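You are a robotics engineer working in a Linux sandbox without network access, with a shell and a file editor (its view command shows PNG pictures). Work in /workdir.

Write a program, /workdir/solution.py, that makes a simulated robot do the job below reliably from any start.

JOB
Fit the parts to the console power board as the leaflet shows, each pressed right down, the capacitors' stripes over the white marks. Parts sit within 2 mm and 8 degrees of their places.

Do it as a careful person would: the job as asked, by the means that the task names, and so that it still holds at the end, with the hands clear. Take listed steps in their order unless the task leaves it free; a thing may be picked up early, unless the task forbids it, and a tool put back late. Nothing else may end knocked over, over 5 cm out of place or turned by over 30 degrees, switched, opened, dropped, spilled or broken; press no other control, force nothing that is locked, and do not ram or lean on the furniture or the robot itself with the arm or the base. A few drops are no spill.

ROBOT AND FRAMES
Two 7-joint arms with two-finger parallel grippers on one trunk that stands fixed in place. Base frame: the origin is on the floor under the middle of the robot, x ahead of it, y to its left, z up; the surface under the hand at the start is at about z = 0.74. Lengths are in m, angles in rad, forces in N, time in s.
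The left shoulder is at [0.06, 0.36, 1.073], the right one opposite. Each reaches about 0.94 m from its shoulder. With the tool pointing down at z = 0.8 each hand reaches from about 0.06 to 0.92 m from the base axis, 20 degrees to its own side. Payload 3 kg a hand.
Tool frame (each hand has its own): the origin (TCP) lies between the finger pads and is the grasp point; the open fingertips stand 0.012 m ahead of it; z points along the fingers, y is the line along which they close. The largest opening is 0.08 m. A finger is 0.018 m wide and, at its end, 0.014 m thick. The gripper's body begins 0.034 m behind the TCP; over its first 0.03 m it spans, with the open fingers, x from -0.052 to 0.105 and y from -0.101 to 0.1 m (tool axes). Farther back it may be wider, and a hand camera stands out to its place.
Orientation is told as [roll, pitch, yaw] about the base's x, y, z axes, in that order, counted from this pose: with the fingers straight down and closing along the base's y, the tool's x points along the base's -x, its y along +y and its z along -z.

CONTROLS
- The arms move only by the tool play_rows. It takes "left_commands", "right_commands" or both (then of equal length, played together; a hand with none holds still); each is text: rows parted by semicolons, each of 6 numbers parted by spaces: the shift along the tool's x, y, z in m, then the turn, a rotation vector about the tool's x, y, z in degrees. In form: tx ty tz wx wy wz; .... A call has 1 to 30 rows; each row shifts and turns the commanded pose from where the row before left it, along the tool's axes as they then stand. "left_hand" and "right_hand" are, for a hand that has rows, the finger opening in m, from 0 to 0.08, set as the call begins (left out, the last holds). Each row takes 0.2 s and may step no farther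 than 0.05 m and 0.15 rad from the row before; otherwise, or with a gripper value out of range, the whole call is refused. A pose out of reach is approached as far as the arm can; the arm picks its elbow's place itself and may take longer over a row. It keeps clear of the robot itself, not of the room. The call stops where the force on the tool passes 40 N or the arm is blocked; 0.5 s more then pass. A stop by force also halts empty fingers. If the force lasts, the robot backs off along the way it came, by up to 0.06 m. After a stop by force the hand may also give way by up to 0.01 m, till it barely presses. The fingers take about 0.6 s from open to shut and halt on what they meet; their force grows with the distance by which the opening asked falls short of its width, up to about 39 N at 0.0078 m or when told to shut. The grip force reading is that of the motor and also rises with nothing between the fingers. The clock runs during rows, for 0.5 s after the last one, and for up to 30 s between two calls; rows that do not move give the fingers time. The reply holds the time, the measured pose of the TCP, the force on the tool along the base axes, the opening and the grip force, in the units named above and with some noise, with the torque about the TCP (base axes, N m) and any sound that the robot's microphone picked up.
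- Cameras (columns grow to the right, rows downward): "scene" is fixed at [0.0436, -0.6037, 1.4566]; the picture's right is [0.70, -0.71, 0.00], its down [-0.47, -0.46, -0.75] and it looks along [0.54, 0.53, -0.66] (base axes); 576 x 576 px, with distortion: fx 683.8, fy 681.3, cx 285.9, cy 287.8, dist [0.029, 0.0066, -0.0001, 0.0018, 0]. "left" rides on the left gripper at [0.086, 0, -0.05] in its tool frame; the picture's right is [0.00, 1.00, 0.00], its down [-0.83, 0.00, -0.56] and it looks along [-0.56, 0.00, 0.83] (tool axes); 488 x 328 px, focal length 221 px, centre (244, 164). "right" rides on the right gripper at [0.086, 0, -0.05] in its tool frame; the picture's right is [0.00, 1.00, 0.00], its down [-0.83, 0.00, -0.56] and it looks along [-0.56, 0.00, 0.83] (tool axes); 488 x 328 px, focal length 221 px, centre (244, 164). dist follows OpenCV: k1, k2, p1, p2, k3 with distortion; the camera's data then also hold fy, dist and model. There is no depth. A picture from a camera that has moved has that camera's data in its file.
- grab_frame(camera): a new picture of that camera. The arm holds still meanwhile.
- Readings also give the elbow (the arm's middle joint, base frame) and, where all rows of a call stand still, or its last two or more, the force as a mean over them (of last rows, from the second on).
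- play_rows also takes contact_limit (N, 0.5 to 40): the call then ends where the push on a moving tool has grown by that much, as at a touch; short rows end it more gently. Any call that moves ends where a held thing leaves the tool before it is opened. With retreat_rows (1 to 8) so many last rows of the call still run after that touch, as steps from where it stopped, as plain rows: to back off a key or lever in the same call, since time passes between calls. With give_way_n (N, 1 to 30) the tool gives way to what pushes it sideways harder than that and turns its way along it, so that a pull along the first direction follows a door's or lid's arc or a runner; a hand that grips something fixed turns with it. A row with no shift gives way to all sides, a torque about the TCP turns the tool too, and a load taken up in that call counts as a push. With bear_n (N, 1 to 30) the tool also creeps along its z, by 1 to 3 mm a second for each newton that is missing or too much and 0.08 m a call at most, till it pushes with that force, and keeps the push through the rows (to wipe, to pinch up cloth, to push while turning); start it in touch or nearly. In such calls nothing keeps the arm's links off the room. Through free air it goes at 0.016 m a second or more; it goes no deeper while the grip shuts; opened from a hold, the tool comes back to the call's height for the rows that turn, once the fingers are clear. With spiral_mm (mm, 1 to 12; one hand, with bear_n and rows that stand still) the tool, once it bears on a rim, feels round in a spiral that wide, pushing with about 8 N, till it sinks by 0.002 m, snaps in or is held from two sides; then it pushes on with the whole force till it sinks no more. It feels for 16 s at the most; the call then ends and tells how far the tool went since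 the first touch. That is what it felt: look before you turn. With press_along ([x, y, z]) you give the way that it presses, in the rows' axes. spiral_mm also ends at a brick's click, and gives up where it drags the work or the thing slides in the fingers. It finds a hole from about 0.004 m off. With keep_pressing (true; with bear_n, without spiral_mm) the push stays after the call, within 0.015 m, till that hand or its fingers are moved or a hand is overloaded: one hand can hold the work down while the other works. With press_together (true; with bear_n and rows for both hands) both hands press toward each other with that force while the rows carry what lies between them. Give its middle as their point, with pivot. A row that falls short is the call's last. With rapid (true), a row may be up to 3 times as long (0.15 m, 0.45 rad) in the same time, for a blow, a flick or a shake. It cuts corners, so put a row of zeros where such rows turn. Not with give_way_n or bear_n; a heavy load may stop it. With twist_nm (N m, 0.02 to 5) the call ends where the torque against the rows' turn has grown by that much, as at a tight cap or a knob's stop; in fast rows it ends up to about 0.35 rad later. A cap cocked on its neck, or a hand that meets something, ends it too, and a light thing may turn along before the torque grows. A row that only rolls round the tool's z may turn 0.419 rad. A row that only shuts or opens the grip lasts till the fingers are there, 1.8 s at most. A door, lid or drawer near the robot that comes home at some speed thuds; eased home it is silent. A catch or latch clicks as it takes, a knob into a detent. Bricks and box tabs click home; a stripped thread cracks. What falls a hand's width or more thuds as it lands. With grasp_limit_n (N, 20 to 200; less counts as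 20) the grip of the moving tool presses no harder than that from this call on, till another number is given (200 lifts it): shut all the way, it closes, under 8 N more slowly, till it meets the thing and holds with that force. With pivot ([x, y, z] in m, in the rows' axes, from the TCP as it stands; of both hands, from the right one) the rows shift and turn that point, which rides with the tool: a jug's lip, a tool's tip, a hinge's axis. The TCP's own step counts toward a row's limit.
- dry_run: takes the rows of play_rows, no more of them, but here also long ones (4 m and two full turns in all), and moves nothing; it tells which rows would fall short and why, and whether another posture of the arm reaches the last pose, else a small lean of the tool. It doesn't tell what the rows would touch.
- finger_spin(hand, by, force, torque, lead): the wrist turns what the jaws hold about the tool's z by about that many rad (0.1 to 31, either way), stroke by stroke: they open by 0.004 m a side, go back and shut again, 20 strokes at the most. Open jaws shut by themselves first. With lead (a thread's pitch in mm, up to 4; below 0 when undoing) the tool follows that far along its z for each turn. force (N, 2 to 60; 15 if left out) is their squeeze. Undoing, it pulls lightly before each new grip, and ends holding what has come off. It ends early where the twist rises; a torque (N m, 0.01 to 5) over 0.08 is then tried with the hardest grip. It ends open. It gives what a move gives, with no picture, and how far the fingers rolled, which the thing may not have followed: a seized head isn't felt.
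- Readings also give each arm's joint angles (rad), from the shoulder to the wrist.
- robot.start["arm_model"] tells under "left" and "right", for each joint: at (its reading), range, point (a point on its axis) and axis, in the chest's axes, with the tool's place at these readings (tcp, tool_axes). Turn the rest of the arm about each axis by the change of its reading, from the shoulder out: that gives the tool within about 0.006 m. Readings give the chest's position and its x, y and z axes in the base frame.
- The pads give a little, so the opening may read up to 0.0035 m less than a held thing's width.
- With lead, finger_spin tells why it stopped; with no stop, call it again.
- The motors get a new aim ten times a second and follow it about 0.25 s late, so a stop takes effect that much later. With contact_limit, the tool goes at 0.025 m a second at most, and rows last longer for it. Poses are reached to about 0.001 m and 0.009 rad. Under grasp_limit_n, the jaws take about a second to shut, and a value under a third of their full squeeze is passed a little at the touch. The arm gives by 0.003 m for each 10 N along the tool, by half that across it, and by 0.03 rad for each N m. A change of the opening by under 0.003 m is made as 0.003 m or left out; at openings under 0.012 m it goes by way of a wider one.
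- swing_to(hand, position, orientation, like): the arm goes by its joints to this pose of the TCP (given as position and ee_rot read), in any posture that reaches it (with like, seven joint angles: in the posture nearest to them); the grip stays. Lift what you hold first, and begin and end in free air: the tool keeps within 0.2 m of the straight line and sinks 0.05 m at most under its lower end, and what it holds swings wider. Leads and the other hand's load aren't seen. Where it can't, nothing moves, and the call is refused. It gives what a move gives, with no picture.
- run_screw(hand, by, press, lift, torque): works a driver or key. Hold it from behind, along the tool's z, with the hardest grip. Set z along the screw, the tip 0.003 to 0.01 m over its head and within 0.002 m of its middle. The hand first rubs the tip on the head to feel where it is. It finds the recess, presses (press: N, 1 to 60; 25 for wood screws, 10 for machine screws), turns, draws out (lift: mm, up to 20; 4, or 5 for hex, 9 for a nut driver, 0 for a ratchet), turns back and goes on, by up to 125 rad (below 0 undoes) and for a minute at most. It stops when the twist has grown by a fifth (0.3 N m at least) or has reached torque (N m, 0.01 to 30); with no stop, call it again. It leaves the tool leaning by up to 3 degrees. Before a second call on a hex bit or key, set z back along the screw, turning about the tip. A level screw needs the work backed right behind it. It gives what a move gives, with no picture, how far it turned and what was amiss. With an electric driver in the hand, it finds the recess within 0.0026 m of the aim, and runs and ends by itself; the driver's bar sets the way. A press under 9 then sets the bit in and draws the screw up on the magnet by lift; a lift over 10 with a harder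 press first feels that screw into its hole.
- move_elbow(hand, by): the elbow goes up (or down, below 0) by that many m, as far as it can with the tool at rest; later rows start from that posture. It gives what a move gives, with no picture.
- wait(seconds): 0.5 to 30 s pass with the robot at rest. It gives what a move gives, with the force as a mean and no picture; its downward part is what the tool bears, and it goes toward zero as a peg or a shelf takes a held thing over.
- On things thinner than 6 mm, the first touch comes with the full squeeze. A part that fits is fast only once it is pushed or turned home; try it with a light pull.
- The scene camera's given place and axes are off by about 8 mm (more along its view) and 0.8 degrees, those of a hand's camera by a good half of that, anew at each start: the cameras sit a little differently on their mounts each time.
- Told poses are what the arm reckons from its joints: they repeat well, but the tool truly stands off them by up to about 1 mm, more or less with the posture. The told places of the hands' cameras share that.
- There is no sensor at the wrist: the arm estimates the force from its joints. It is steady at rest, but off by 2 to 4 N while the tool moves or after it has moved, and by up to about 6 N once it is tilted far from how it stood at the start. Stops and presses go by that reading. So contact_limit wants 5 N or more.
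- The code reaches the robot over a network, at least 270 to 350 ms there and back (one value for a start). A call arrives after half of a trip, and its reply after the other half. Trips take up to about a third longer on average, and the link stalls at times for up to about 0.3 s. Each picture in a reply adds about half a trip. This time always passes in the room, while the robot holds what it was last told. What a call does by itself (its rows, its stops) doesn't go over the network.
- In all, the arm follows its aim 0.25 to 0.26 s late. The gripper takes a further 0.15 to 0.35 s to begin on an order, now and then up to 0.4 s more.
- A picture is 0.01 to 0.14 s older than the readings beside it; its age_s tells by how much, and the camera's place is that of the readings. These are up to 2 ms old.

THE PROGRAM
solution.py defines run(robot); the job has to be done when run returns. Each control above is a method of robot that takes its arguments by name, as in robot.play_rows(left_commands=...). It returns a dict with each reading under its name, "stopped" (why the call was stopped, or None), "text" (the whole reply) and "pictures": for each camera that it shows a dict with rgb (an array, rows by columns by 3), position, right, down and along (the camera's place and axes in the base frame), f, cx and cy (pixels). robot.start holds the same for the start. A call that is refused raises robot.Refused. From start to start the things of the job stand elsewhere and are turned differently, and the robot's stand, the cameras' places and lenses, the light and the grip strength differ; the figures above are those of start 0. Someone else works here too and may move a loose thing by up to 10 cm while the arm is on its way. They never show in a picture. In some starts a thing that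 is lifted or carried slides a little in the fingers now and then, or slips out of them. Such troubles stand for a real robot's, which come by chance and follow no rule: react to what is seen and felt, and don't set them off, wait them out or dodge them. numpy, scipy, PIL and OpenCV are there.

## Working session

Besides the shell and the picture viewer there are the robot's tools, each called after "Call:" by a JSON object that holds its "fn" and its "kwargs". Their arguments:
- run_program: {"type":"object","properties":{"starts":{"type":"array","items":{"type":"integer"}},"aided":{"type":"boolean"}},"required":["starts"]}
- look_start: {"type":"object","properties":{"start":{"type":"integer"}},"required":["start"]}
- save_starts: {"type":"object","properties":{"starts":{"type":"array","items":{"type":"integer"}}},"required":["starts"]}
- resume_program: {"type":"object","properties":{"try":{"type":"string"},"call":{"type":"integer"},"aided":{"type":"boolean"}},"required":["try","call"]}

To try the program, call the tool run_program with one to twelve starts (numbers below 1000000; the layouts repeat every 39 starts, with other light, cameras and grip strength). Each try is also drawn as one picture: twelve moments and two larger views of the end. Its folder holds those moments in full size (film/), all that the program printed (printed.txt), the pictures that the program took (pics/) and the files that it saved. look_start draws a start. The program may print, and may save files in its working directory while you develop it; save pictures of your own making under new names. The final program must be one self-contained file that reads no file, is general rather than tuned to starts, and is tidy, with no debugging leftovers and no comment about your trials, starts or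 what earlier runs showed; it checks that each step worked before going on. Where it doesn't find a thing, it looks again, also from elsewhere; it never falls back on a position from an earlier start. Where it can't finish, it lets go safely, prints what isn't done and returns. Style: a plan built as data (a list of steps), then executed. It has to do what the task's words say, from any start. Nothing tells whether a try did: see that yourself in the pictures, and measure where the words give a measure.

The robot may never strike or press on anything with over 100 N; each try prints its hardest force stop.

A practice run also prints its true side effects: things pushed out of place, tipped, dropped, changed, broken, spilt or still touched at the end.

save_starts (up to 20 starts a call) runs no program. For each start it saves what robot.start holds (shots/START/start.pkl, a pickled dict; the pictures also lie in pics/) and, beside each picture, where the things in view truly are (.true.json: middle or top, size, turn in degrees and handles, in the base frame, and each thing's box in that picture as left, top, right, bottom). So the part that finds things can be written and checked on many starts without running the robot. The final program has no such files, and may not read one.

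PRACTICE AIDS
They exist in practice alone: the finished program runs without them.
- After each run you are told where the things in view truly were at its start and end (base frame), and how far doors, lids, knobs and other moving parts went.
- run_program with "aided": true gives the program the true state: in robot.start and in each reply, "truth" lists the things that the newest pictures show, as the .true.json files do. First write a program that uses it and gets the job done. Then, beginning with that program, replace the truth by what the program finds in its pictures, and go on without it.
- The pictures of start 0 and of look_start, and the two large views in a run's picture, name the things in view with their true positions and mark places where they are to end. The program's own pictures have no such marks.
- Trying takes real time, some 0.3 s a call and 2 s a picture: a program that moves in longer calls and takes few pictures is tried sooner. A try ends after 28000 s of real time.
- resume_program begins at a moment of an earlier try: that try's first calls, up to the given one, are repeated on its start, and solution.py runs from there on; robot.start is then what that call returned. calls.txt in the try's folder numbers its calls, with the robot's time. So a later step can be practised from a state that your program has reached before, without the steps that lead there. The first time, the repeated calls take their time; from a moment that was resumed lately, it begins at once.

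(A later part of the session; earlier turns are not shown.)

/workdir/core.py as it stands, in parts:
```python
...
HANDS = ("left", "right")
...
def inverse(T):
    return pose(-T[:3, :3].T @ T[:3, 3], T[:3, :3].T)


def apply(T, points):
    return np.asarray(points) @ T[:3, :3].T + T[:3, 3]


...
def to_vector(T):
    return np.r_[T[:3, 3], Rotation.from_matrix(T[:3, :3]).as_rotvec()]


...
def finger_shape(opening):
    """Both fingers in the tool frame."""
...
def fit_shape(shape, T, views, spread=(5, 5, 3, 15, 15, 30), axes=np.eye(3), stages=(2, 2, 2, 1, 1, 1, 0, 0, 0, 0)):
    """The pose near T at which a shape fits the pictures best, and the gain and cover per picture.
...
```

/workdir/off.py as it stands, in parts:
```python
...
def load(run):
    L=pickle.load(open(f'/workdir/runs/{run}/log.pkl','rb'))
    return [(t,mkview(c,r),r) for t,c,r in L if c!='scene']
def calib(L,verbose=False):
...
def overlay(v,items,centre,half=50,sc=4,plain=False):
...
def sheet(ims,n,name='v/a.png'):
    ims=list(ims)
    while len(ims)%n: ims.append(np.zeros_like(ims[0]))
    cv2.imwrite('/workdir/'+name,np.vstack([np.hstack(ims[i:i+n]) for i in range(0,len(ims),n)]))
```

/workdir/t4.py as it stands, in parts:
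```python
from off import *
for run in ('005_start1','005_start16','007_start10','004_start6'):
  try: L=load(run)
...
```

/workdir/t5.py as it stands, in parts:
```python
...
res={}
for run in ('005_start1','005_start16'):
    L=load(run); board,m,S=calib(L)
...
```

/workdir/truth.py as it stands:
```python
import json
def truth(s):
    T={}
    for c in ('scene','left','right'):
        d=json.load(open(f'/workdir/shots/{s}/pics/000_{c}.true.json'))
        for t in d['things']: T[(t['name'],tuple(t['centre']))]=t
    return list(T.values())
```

View /workdir/v/b.png

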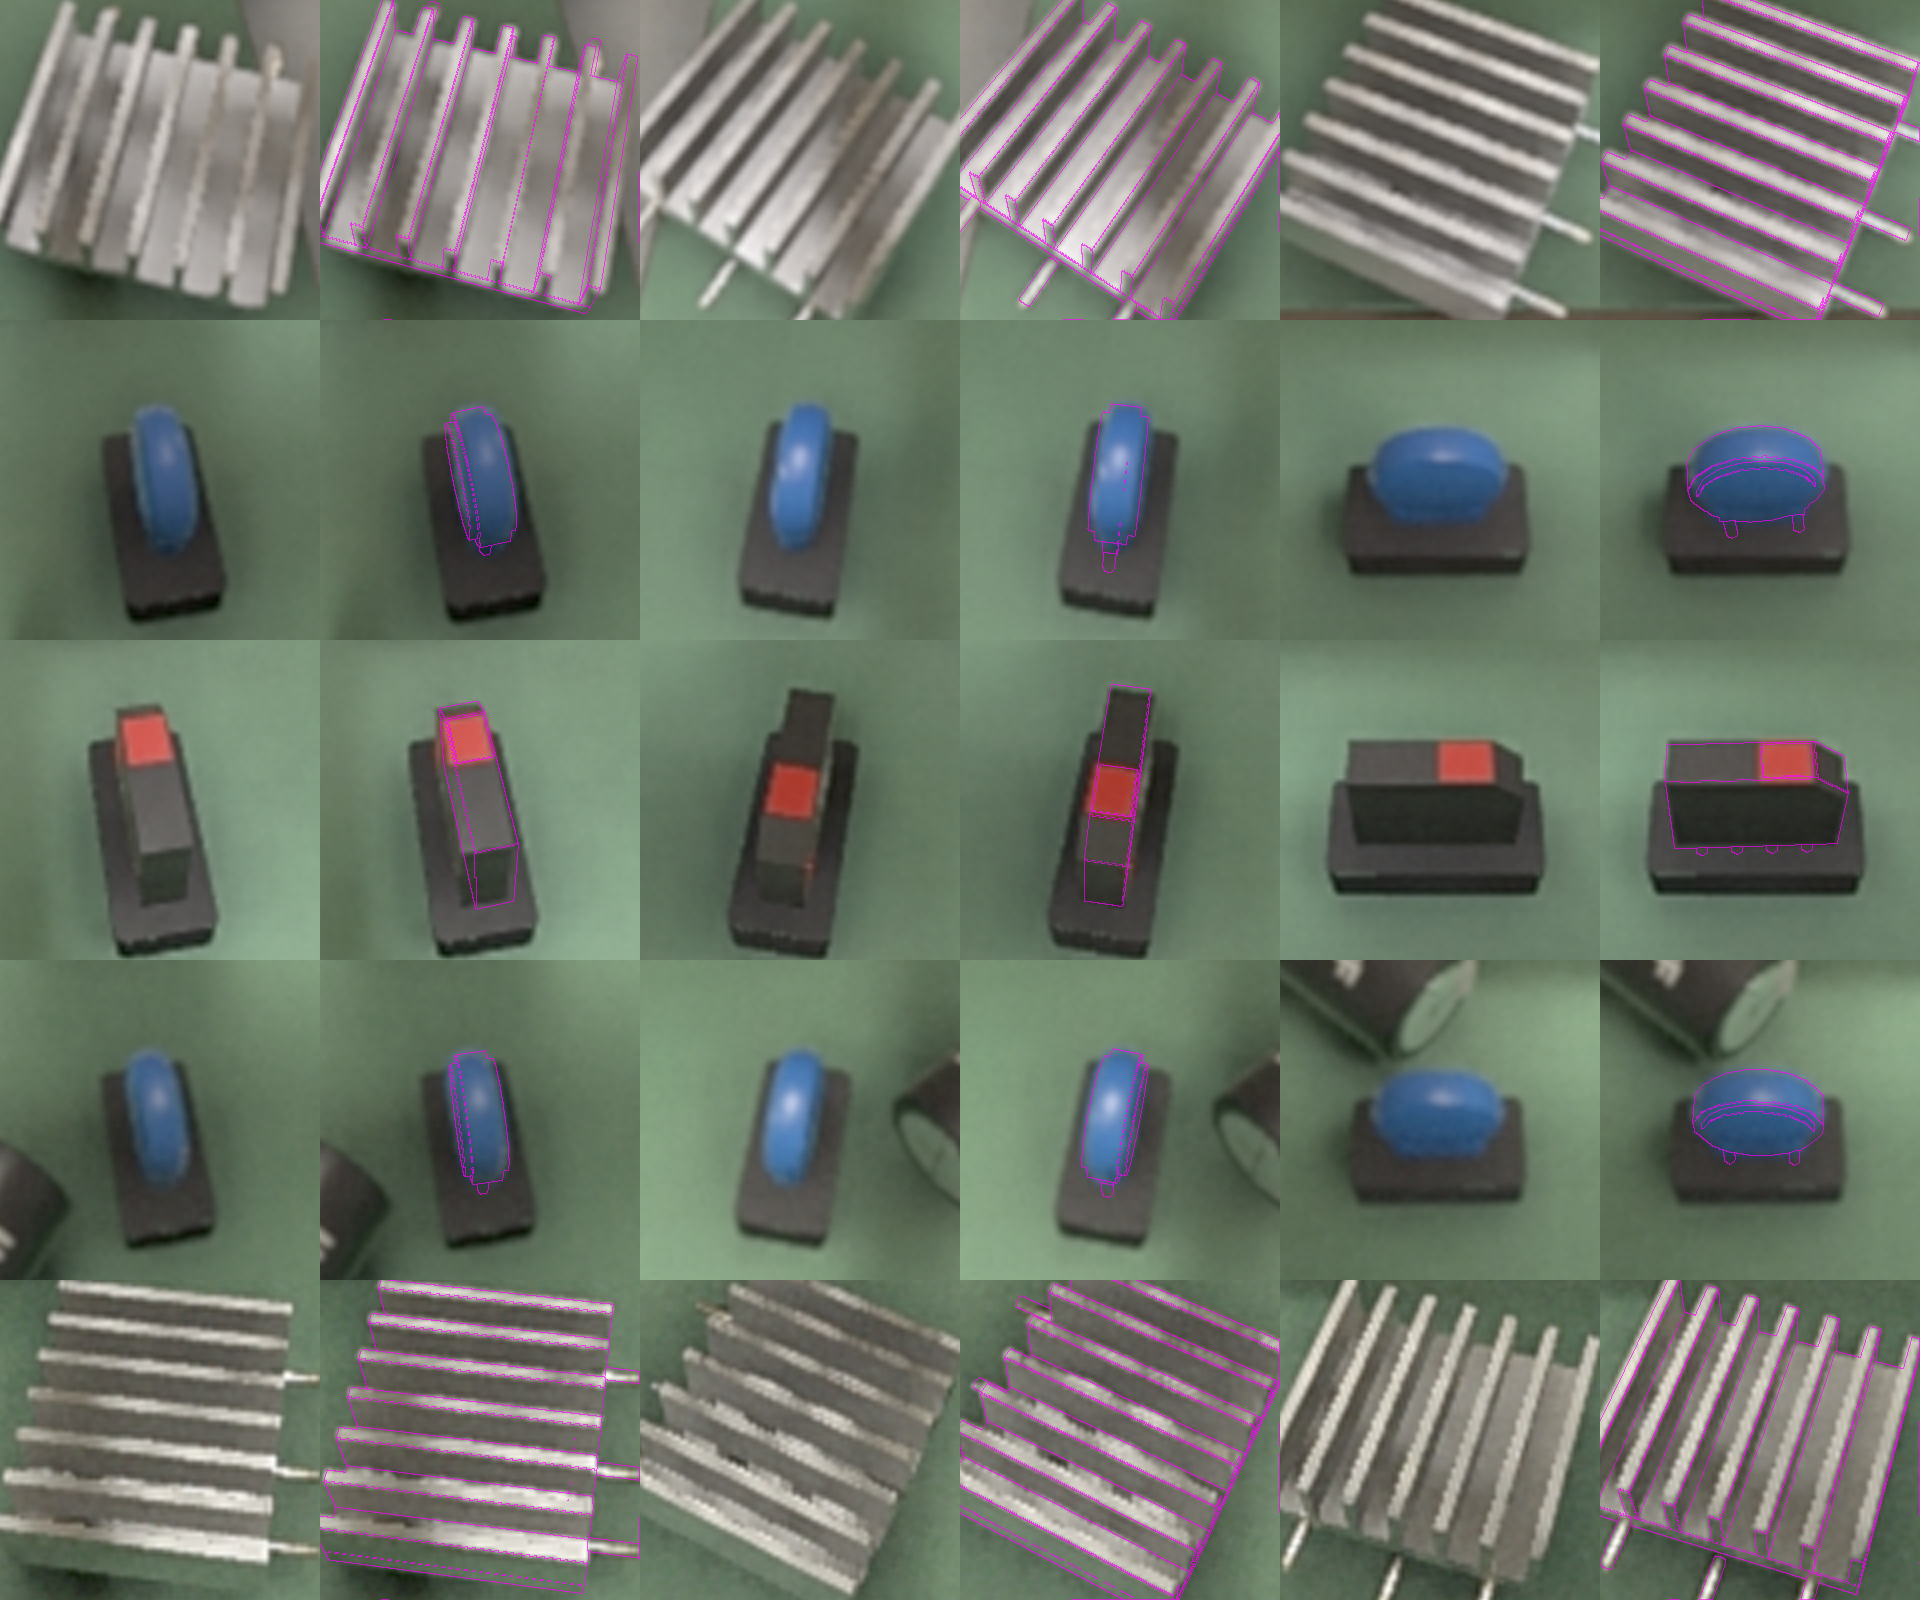

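View /workdir/v/c.png

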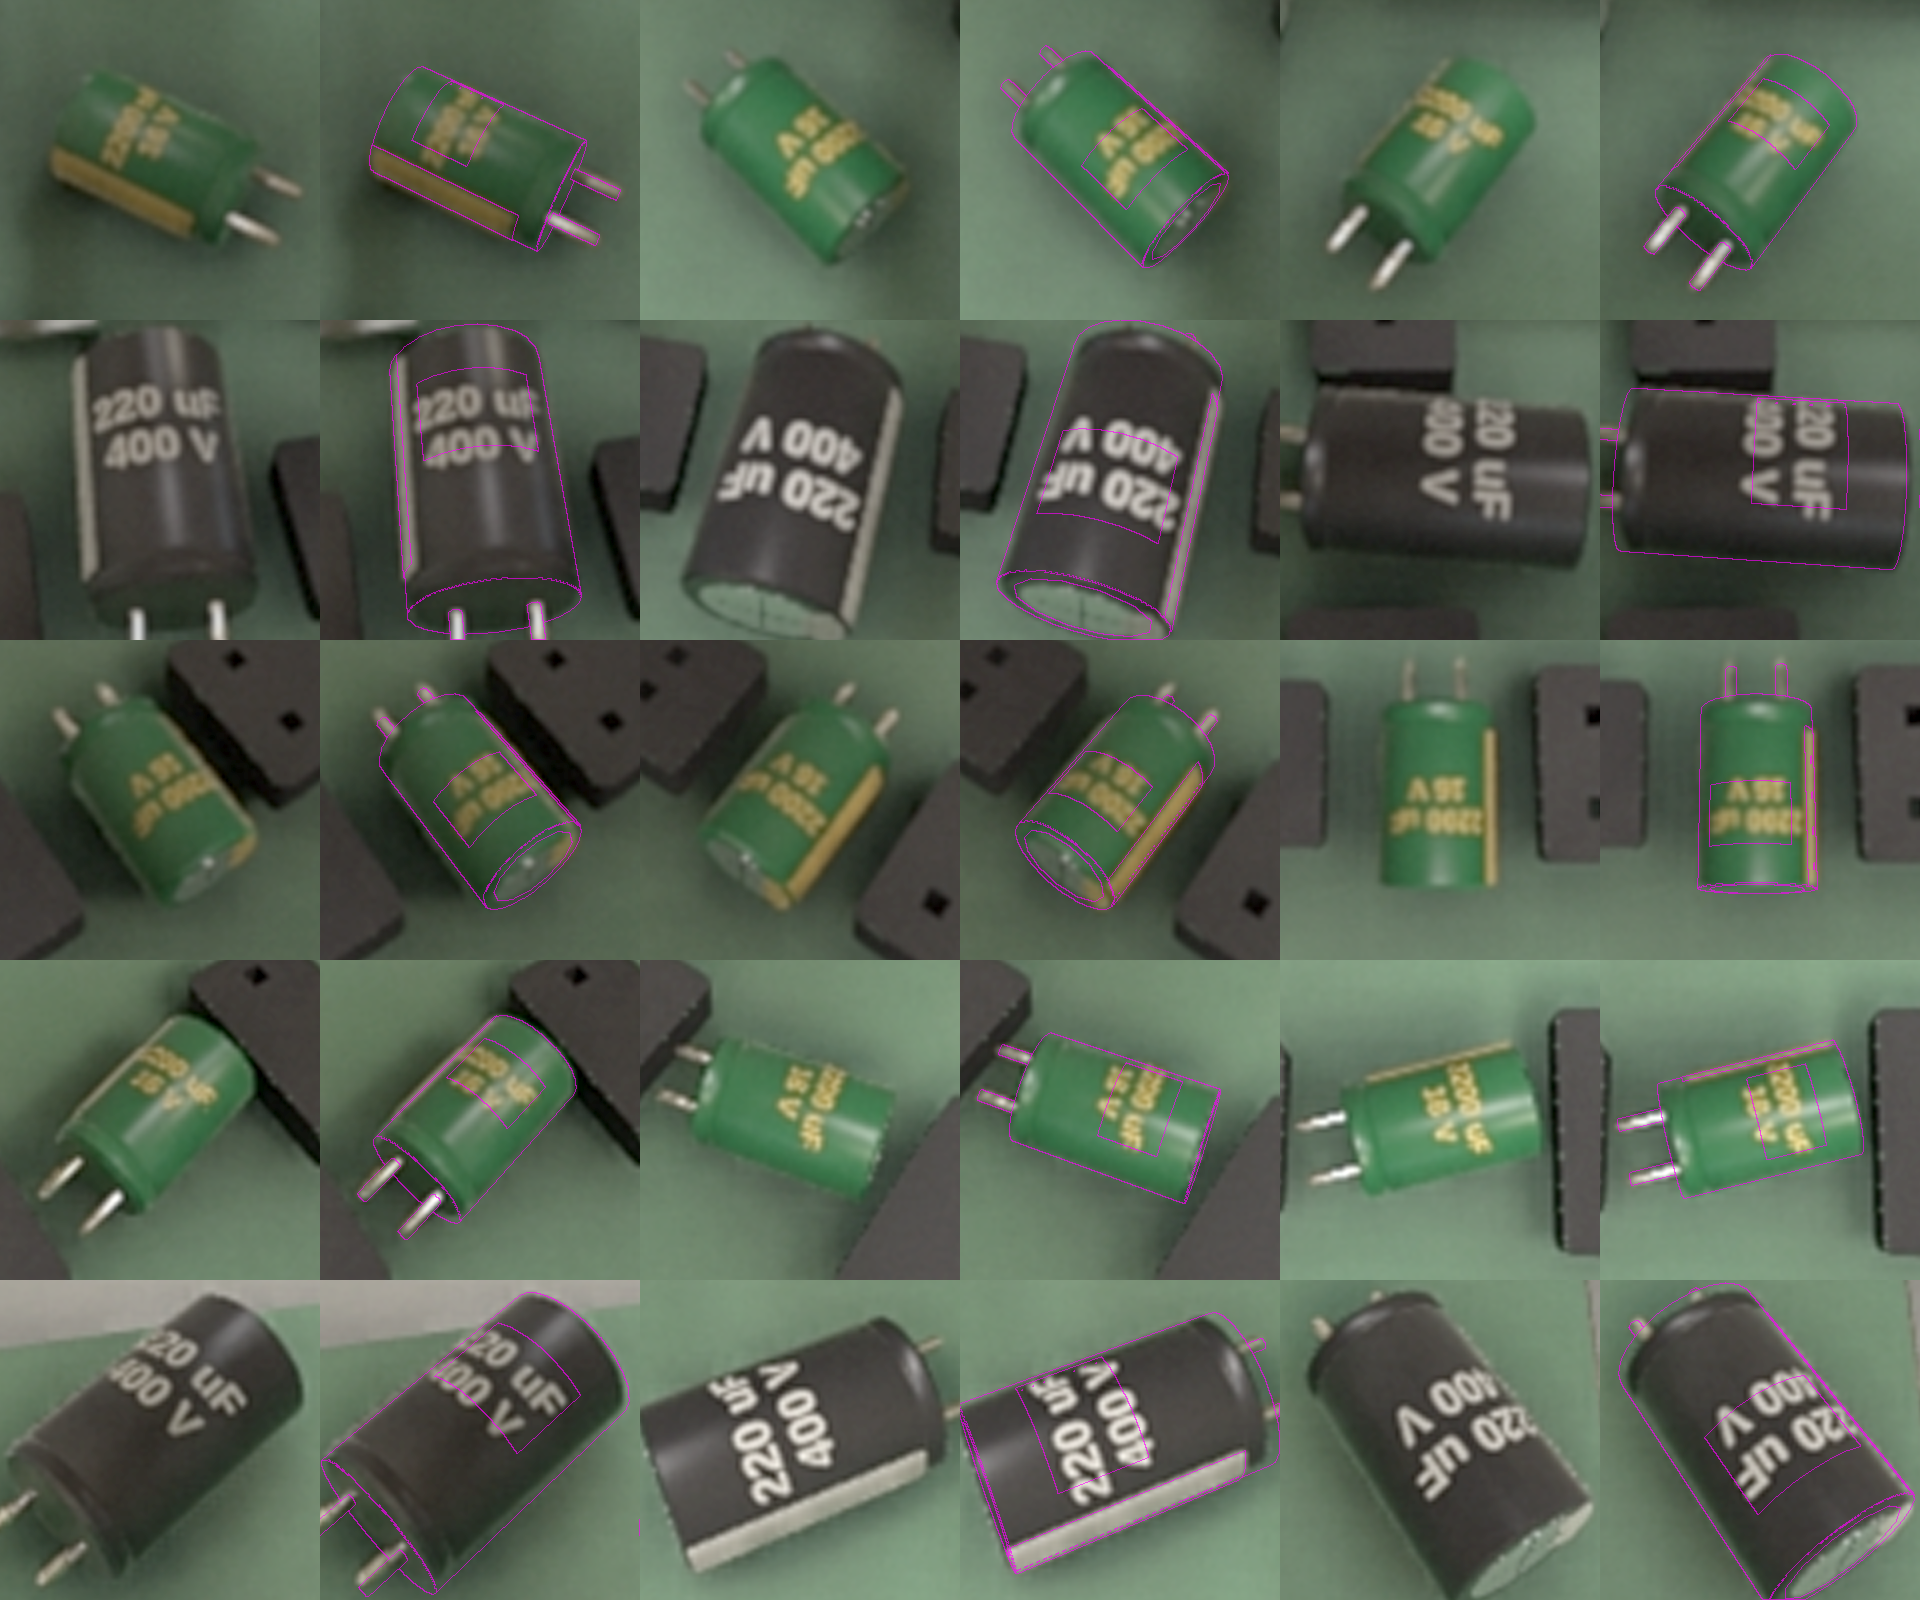

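View /workdir/v/a.png

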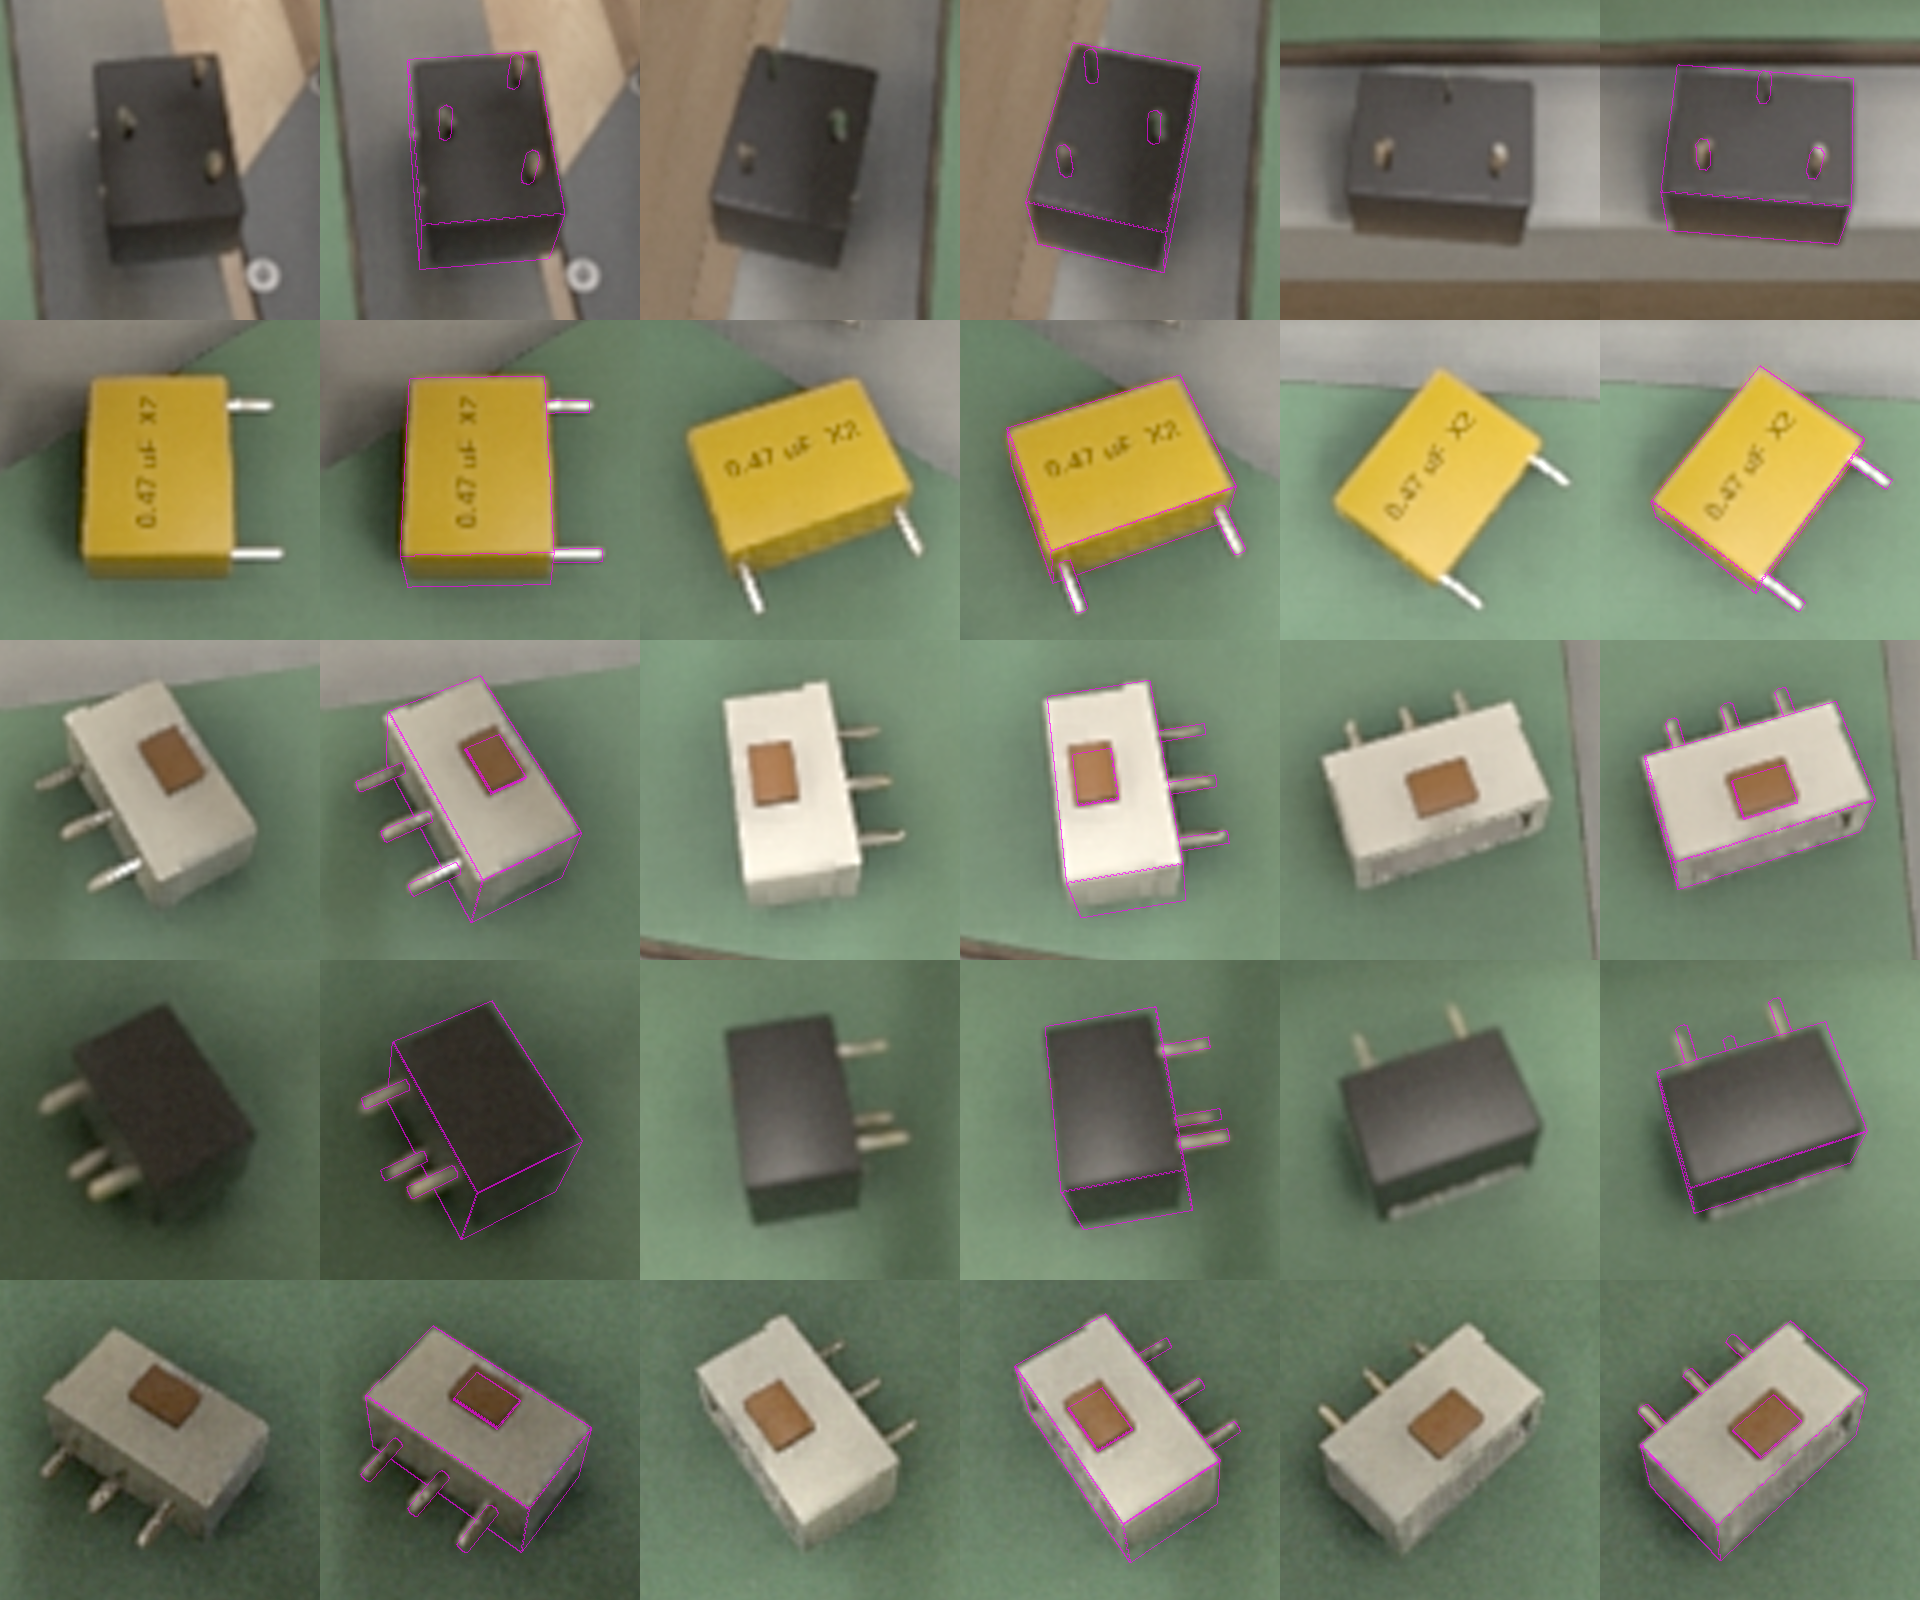

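```bash
cd /workdir && python3 - <<'E'
import pickle, numpy as np
from truth import truth
np.set_printoptions(precision=3,suppress=True,linewidth=170)
s=pickle.load(open('shots/0/start.pkl','rb'))
print([k for k in s]); 
for h in ('left','right'):
    m=s['arm_model'][h]
    for k,v in m.items():
        if k=='joints':
            for j in v: print(j)
        else: print(k,v)
print(s['text'])
for i in range(0,39,2):
    s=pickle.load(open(f'shots/{i}/start.pkl','rb')); T=truth(i)
    b=[t for t in T if 'board' in t['name']][0]['centre']; l=[t for t in T if 'leaflet' in t['name']][0]
    print(i,np.array(s['left_position']),np.array(s['right_position']),np.array(s['left_ee_rot']),np.array(s['chest position']),np.array(b),np.array(l['centre'])-b)
E
```

```text
['stopped', 'text', 'time', 'left_position', 'left_ee_rot', 'left_contact_force', 'left_torque', 'left_opening', 'left_finger_force', 'left_joint angles', 'left_elbow', 'right_position', 'right_ee_rot', 'right_contact_force', 'right_torque', 'right_opening', 'right_finger_force', 'right_joint angles', 'right_elbow', 'chest position', 'chest axes', 'pictures', 'arm_model']
at [0.20351, 0.25028, 0.07418, 1.95494, -0.02286, 0.93689, 0.28868]
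range [[-2.86234, 2.86234], [-1.72788, 1.72788], [-2.86234, 2.86234], [0.10472, 3.03687], [-2.86234, 2.86234], [-0.57596, 3.12414], [-3.64774, 2.07694]]
point [[0.06, 0.36, 0.0], [0.06, 0.36, 0.0], [0.1367, 0.3442, 0.3062], [0.2135, 0.3221, 0.2858], [0.5575, 0.2219, 0.1249], [0.5575, 0.2219, 0.1249], [0.6419, 0.1968, 0.0179]]
axis [[0.0, 0.0, -1.0], [0.202, 0.9794, 0.0], [-0.2426, 0.05, -0.9688], [0.2718, 0.9622, -0.0184], [-0.7725, 0.2295, 0.5921], [0.2848, 0.9586, 0.0], [-0.0003, 0.0, 1.0]]
slides [False, False, False, False, False, False, False]
tcp [0.6419, 0.1968, -0.0821]
tool_axes [[-1.0, 0.0001, -0.0003], [0.0001, 1.0, 0.0], [0.0003, 0.0, -1.0]]
at [-0.10664, -0.24714, -0.00541, 2.32914, -0.00157, 1.05907, -0.111]
range [[-2.86234, 2.86234], [-1.72788, 1.72788], [-2.86234, 2.86234], [0.10472, 3.03687], [-2.86234, 2.86234], [-0.57596, 3.12414], [-3.64774, 2.07694]]
point [[0.06, -0.36, 0.0], [0.06, -0.36, 0.0], [-0.0169, -0.3518, 0.3064], [0.0626, -0.3607, 0.3266], [0.4356, -0.4025, 0.2106], [0.4356, -0.4025, 0.2106], [0.5231, -0.4122, 0.1037]]
axis [[0.0, 0.0, 1.0], [0.1065, 0.9943, 0.0], [-0.2432, 0.0261, 0.9696], [0.1117, 0.9937, 0.0013], [0.8667, -0.0967, -0.4893], [0.1109, 0.9938, 0.0], [0.0004, -0.0001, -1.0]]
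slides [False, False, False, False, False, False, False]
tcp [0.5231, -0.4122, 0.0037]
tool_axes [[-1.0, 0.0002, -0.0004], [0.0002, 1.0, -0.0001], [0.0004, -0.0001, -1.0]]
time: 0.0
left_position: [0.6417, 0.1967, 0.991]
left_ee_rot: [0.0, 0.0, 0.0]
left_contact_force: [0.0, 0.0, 0.0]
left_torque: [0.0, 0.0, 0.0]
left_opening: 0.0801
left_finger_force: 0.0
left_joint angles: [0.204, 0.25, 0.073, 1.955, -0.023, 0.937, 0.288]
left_elbow: [0.2129, 0.3221, 1.3591]
right_position: [0.523, -0.4122, 1.0768]
right_ee_rot: [0.0, 0.0, 0.0]
right_contact_force: [0.0, 0.0, 0.0]
right_torque: [0.0, 0.0, 0.0]
right_opening: 0.0801
right_finger_force: 0.1
right_joint angles: [-0.106, -0.248, -0.005, 2.33, -0.002, 1.059, -0.112]
right_elbow: [0.0631, -0.361, 1.4]
chest position: [-0.0, 0.0, 1.073]
chest axes: [[1.0, 0.0, 0.0], [0.0, 1.0, 0.0], [0.0, 0.0, 1.0]]
0 [0.642 0.197 0.991] [ 0.523 -0.412  1.077] [0. 0. 0.] [-0.     0.     1.073] [ 0.565 -0.09   0.757] [0.215 0.    0.116]
2 [0.543 0.187 1.071] [ 0.553 -0.268  1.07 ] [0. 0. 0.] [0.    0.    1.073] [ 0.565 -0.09   0.757] [0.215 0.    0.116]
4 [0.55  0.297 0.989] [ 0.607 -0.233  1.043] [0.    0.001 0.   ] [-0.    -0.     1.073] [ 0.465 -0.09   0.757] [0.218 0.053 0.116]
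6 [0.509 0.241 1.093] [ 0.566 -0.228  0.988] [0.    0.    0.002] [-0.    -0.     1.073] [0.665 0.01  0.757] [0.215 0.    0.116]
8 [0.578 0.234 1.064] [ 0.623 -0.272  1.086] [0.    0.    0.002] [0.    0.    1.073] [ 0.465 -0.04   0.757] [0.215 0.    0.116]
10 [0.522 0.191 1.012] [ 0.622 -0.188  1.033] [0. 0. 0.] [0.    0.    1.073] [0.665 0.01  0.757] [0.215 0.    0.116]
12 [0.588 0.242 1.033] [ 0.578 -0.263  0.987] [0. 0. 0.] [-0.    -0.     1.073] [ 0.615 -0.04   0.757] [0.215 0.    0.116]
14 [0.517 0.261 1.054] [ 0.466 -0.256  1.096] [0.    0.    0.001] [ 0.    -0.     1.073] [ 0.565 -0.09   0.757] [0.215 0.    0.116]
16 [0.491 0.169 1.029] [ 0.505 -0.227  1.023] [ 0.002  0.    -0.002] [ 0.    -0.     1.073] [0.515 0.01  0.757] [0.215 0.    0.116]
18 [0.542 0.335 1.071] [ 0.621 -0.146  1.087] [0. 0. 0.] [0.    0.    1.073] [0.515 0.01  0.757] [0.215 0.    0.116]
20 [0.515 0.292 0.998] [ 0.55  -0.251  1.034] [0. 0. 0.] [ 0.    -0.     1.073] [ 0.615 -0.04   0.757] [0.215 0.    0.116]
22 [0.639 0.243 1.031] [ 0.576 -0.329  1.018] [0.    0.    0.002] [-0.     0.     1.073] [ 0.665 -0.09   0.757] [0.215 0.    0.116]
24 [0.441 0.367 1.019] [ 0.479 -0.079  1.07 ] [0. 0. 0.] [0.    0.    1.073] [0.515 0.01  0.757] [0.215 0.    0.116]
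26 [0.52  0.291 1.077] [ 0.639 -0.21   0.989] [0.    0.    0.002] [-0.     0.     1.073] [0.665 0.01  0.757] [0.215 0.    0.116]
28 [0.585 0.211 1.037] [ 0.499 -0.255  1.079] [0.    0.    0.002] [-0.    -0.     1.073] [0.465 0.01  0.757] [0.215 0.    0.116]
30 [0.615 0.107 1.08 ] [ 0.454 -0.276  0.991] [0.    0.002 0.002] [0.    0.    1.073] [ 0.515 -0.09   0.757] [0.215 0.    0.116]
32 [0.534 0.195 1.009] [ 0.595 -0.278  1.097] [0. 0. 0.] [-0.     0.     1.073] [0.565 0.01  0.757] [0.215 0.    0.116]
34 [0.566 0.183 1.085] [ 0.622 -0.309  1.012] [ 0.004 -0.002  0.   ] [0.    0.    1.073] [0.565 0.01  0.757] [0.215 0.    0.116]
36 [0.596 0.307 1.011] [ 0.635 -0.275  1.004] [0.    0.    0.002] [-0.    -0.     1.073] [ 0.565 -0.04   0.757] [0.215 0.    0.116]
38 [0.57  0.183 1.032] [ 0.446 -0.278  1.049] [ 0.     0.    -0.002] [0.    0.    1.073] [ 0.515 -0.04   0.757] [0.215 0.    0.116]
```

```bash
cd /workdir && cat > t7.py <<'E'
from off import *
import dataclasses
ims=[]
for run in ('005_start1','005_start16','007_start10'):
    L=load(run); board,m,S=calib(L)
    for h in HANDS:
        V=[v for t,v,r in L if t=='board' and v.hand==h]
        if not V: continue
        out=[]
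        for v in V:
            w=dataclasses.replace(v,cache={'hidden':np.zeros(v.rgb.shape[:2],np.float32)})
            t0=time.time()
            T,g=fit_shape(finger_shape(v.opening),v.tool,[w],spread=(3,3,3,.01,.01,.01),stages=(2,2,1,1,0,0,0))
            out.append(np.r_[to_vector(inverse(v.tool)@T)[:3]*1e3,g[0,0]/g[0,1],v.opening*1e3])
        out=np.array(out); print(run,h,to_vector(m[h])*[1e3,1e3,1e3,57.3,57.3,57.3],np.median(out,0),out.std(0),round(time.time()-t0,2))
        for s in (1,-1):
            c=apply(T,[0,s*0.05,-0.005])
            ims+= [overlay(v,[(finger_shape(v.opening),T)],c,half=50,sc=4)]
sheet(ims,5)
E
python3 t7.py
```

```text
005_start1 left [ 2.92 -3.07 -1.66 -0.31  0.17 -0.  ] [ 0.29  0.03 -0.7   0.47 80.  ] [0.65 0.5  0.45 0.04 0.  ] 0.12
005_start1 right [ 1.59 -1.91  0.8  -0.35 -0.58 -0.51] [ 0.65  0.21 -0.49  0.47 80.  ] [0.22 0.35 0.23 0.04 0.  ] 0.12
005_start16 left [ 0.2   4.69 -7.15  0.21  0.07 -0.09] [ 0.95 -0.42  0.76  0.4  79.9 ] [0.8  0.73 0.45 0.04 0.  ] 0.14
005_start16 right [-2.07 -7.58  2.67  0.   -0.07  0.29] [ 1.14  0.16  0.65  0.48 79.9 ] [0.4  0.32 0.25 0.04 0.  ] 0.1
007_start10 right [ 4.36  1.36 -5.01 -0.05  0.1   0.13] [ 1.31 -0.04 -0.99  0.43 79.9 ] [0.18 0.25 0.18 0.04 0.  ] 0.13
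```

View /workdir/v/a.png

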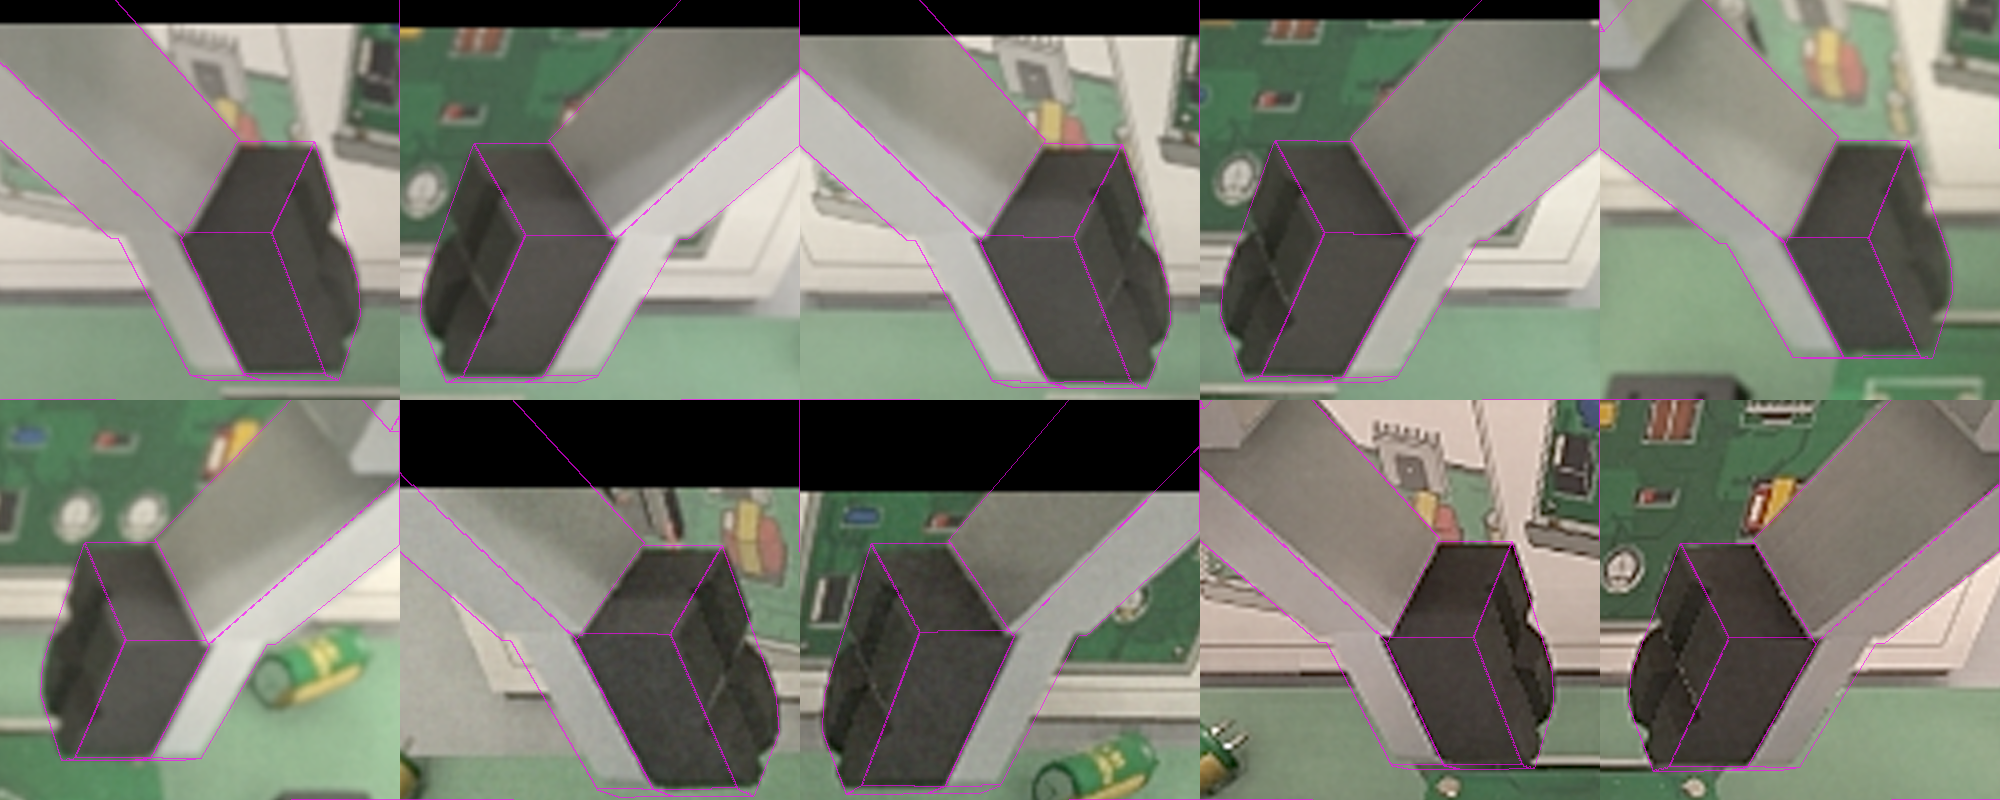

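```bash
cd /workdir && cat > t8.py <<'E'
from off import *
for run in ('005_start1','007_start10'):
    L=load(run)
    for t,v,r in L[::2]:
        rd=r['read']; h=v.hand
        print(h[0],np.array(rd[h+'_position']),np.degrees(rd[h+'_ee_rot']).round(),np.array(rd[h+'_joint angles']),rd.get(h+" joints allow a turn about the tool's z of"))
print(rd.keys())
E
python3 t8.py; tail -5 runs/007_start10/log.txt | cut -c1-900; ls runs/007_start10 runs/006_start6
```

```text
l [0.53 0.01 0.88] [0. 0. 0.] [ 0.4   0.39  0.25  2.09 -0.15  0.68  0.74] [4.887, -2.094]
l [0.55 0.01 0.85] [ 0.  5. 45.] [0.52 0.49 0.09 1.99 0.07 0.69 1.33] [5.585, -1.222]
l [0.57 0.01 0.83] [ 0.  5. -0.] [ 0.42  0.59  0.19  1.9  -0.09  0.74  0.64] [4.887, -2.094]
l [0.55 0.   0.87] [ -0.  15. -90.] [ 0.34  0.56  0.37  1.82 -0.47  1.01 -0.6 ] [3.316, -3.491]
l [0.42 0.02 0.82] [  -0.    0. -100.] [ 0.24  0.38  0.46  2.38 -0.39  0.45 -0.72] [3.316, -3.84]
l [0.47 0.06 0.82] [ 0. -0. -0.] [ 0.89  0.37 -0.23  2.36  0.19  0.43  0.5 ] [5.061, -2.094]
l [0.46 0.16 0.82] [  0.  -0. 100.] [ 1.15  0.3  -0.59  2.56  0.47  0.37  1.87] [6.283, -0.698]
l [0.49 0.13 0.82] [  -0.    0. -100.] [ 0.49  0.31  0.01  2.43 -0.02  0.4  -1.24] [3.142, -4.014]
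l [0.53 0.16 0.82] [ 0. -0. -1.] [ 0.66  0.37 -0.24  2.35  0.2   0.44  0.24] [4.712, -2.443]
l [0.35 0.21 0.81] [ -0.   0. 100.] [ 1.07  0.06 -0.54  2.94  0.19  0.15  2.09] [5.934, 0.0]
l [0.63 0.18 0.82] [ -0.   0. -35.] [ 0.46  0.55 -0.15  2.02  0.14  0.59 -0.41] [4.014, -2.967]
l [0.66 0.2  0.81] [ 0. 20. -0.] [ 0.43  0.78 -0.24  1.6   0.27  1.14  0.08] [4.363, -2.269]
l [0.39 0.26 0.82] [ -0.   0. 100.] [ 0.5   0.05 -0.2   2.9   0.05  0.19  2.  ] [5.76, -0.175]
l [0.46 0.19 0.82] [  -0.   -0. -100.] [ 0.25  0.2   0.13  2.62 -0.07  0.34 -1.3 ] [3.142, -4.189]
l [0.5  0.23 0.82] [ 0.  0. -0.] [ 0.36  0.25 -0.07  2.52  0.04  0.38  0.26] [4.712, -2.618]
r [0.59 0.01 0.88] [-0. 30.  0.] [0.27 0.85 0.37 1.33 0.01 1.45 0.58] [1.571, -4.712]
r [0.55 0.02 0.87] [ 0. 15. 90.] [ 0.28  0.62  0.48  1.76 -0.54  1.06 -0.54] [2.793, -3.316]
r [0.55 0.01 0.85] [  0.   5. -45.] [ 0.45  0.52  0.19  1.95 -0.01  0.69  1.41] [1.222, -5.585]
r [0.56 0.01 0.88] [ 0. 15.  0.] [ 0.3   0.59  0.35  1.74 -0.04  1.05  0.64] [1.571, -4.712]
r [ 0.46 -0.11  0.82] [  0.   0. 100.] [ 0.2   0.28  0.32  2.49 -0.24  0.4  -1.02] [4.014, -3.142]
r [ 0.39 -0.21  0.83] [  -0.    0. -100.] [ 0.97  0.07 -0.51  2.83  0.13  0.26  2.08] [0.0, -5.76]
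r [ 0.43 -0.17  0.83] [ 0. -0. -0.] [ 1.09  0.2  -0.56  2.66  0.32  0.33  0.24] [2.443, -4.189]
r [ 0.63 -0.16  0.82] [-0.  0. 35.] [ 0.68  0.59 -0.35  1.98  0.32  0.63 -0.48] [2.967, -4.014]
r [ 0.69 -0.24  0.82] [ -0.   0. -35.] [ 0.71  0.73 -0.56  1.83  0.55  0.74  0.46] [1.92, -5.061]
r [ 0.7  -0.21  0.81] [ 1. 16.  4.] [ 0.53  0.87 -0.41  1.46  0.39  1.16 -0.06] [2.269, -4.189]
r [ 0.56 -0.25  0.82] [  0.   0. 100.] [ 0.42  0.36 -0.19  2.35  0.15  0.44 -1.64] [4.363, -2.793]
r [ 0.45 -0.33  0.81] [   0.   -0. -100.] [ 1.13  0.29 -0.91  2.7   0.72  0.34  1.3 ] [1.047, -6.283]
r [ 0.49 -0.3   0.82] [ 0. -0. -0.] [ 0.9   0.31 -0.66  2.57  0.54  0.37 -0.24] [2.793, -4.538]
r [0.63 0.01 0.88] [0. 0. 0.] [ 0.45  0.62  0.15  1.69 -0.12  0.84  0.64] [1.92, -4.712]
r [0.65 0.02 0.85] [-4. 13. 69.] [ 0.45  0.85  0.23  1.35 -0.4   1.15 -0.39] [2.967, -3.491]
r [ 0.65 -0.    0.85] [  4.  13. -69.] [0.49 0.67 0.02 1.72 0.33 0.68 1.47] [0.873, -5.76]
r [ 0.43 -0.04  1.03] [ -8. -56.  97.] [-0.37 -0.38  0.87  2.59  1.63  1.02 -2.22] [4.189, -1.396]
r [ 0.43 -0.04  1.03] [ -8. -56.  97.] [-0.37 -0.38  0.87  2.59  1.63  1.02 -2.22] None
r [ 0.43 -0.04  1.03] [ -8. -56.  97.] [-0.37 -0.38  0.87  2.59  1.63  1.02 -2.22] None
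r [0.43 0.03 1.03] [ -9. -56.  96.] [-0.36 -0.2   1.03  2.46  1.71  0.78 -2.23] [4.189, -1.396]
r [0.45 0.03 0.98] [ -2. -51.  90.] [ 0.28  0.04  0.42  2.4   1.58  0.59 -2.21] [4.189, -1.396]
l [0.46 0.12 0.97] [-3.  1.  3.] [-0.   -0.13  0.52  2.49  0.18  0.76  0.44] [4.014, -2.094]
l [0.46 0.12 0.97] [-3.  1.  3.] [-0.   -0.13  0.52  2.49  0.18  0.76  0.44] [4.014, -2.094]
dict_keys(['stopped', 'time', 'left_position', 'left_ee_rot', 'left_contact_force', 'left_mean force', 'left_torque', 'left_opening', 'left_finger_force', 'left_joint angles', 'left_elbow', 'right_position', 'right_ee_rot', 'right_contact_force', 'right_mean force', 'right_torque', 'right_opening', 'right_finger_force', 'right_joint angles', 'right_elbow', "left joints allow a turn about the tool's z of", 'chest position', 'chest axes', 'stops so far', 'pictures'])
l  [0.457  0.1245 0.9712] err [ 7.  24.5 -8.8] [-3.2  1.1  3. ] F [-0.2, 0.5, -0.1] o 0.02 0.0 t 65.5
l  [0.457  0.1245 0.9712] err [ 7.  24.5 -8.8] [-3.2  1.1  3. ] F [-0.2, 0.7, -0.1] o 0.0041 0.0 t 68.3
l  [0.457  0.1245 0.9712] err [ 7.  24.5 -8.8] [-3.2  1.1  3. ] F [-0.3, 0.8, -0.1] o 0.0 32.8 t 70.8
l  [0.457  0.1245 0.9712] err [ 7.  24.5 -8.8] [-3.2  1.1  3. ] F [-0.3, 0.9, 0.0] o 0.0596 0.0 t 73.8
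{'stopped': None, 'text': 'left hand would fall short: row 3 (row 3: the arm would meet the other arm; short by 0.7 m and 0.0 rad; no clear posture reaches the last pose from here)', 'left hand would fall short': 'row 3 (row 3: the arm would meet the other arm; short by 0.7 m and 0.0 rad; no clear posture reaches the last pose from here)', 'truth': [{'name': 'mains connector', 'centre': [0.597, 0.288, 0.757], 'size': [0.018, 0.024, 0.023], 'yaw': 88.0, 'tilt': 90, 'foot_top_z': [0.748, 0.766]}, {'name': 'disc varistor', 'centre': [0.565, 0.23, 0.763], 'size': [0.018, 0.006, 0.027], 'yaw': -90.0, 'tilt': 0, 'foot_top_z': [0.75, 0.777]}, {'name': 'film capacitor', 'centre': [0.739, -0.293, 0.753], 'size': [0.026, 0.011, 0.026], 'yaw': 48.0, 'tilt': 90, 'foot_top_z': [0.748, 0.759]}, {'name': 'copper choke', 'centre': [0.498, 0.145, 0.758], 'size': [0.026, 0.02, 0.032], 'yaw': -175.0, 'tilt
runs/006_start6:
calls.txt
film
film.png
log.pkl
log.txt
pics
printed.txt
solution.py

runs/007_start10:
calls.txt
film
film.png
log.pkl
log.txt
pics
printed.txt
solution.py
```

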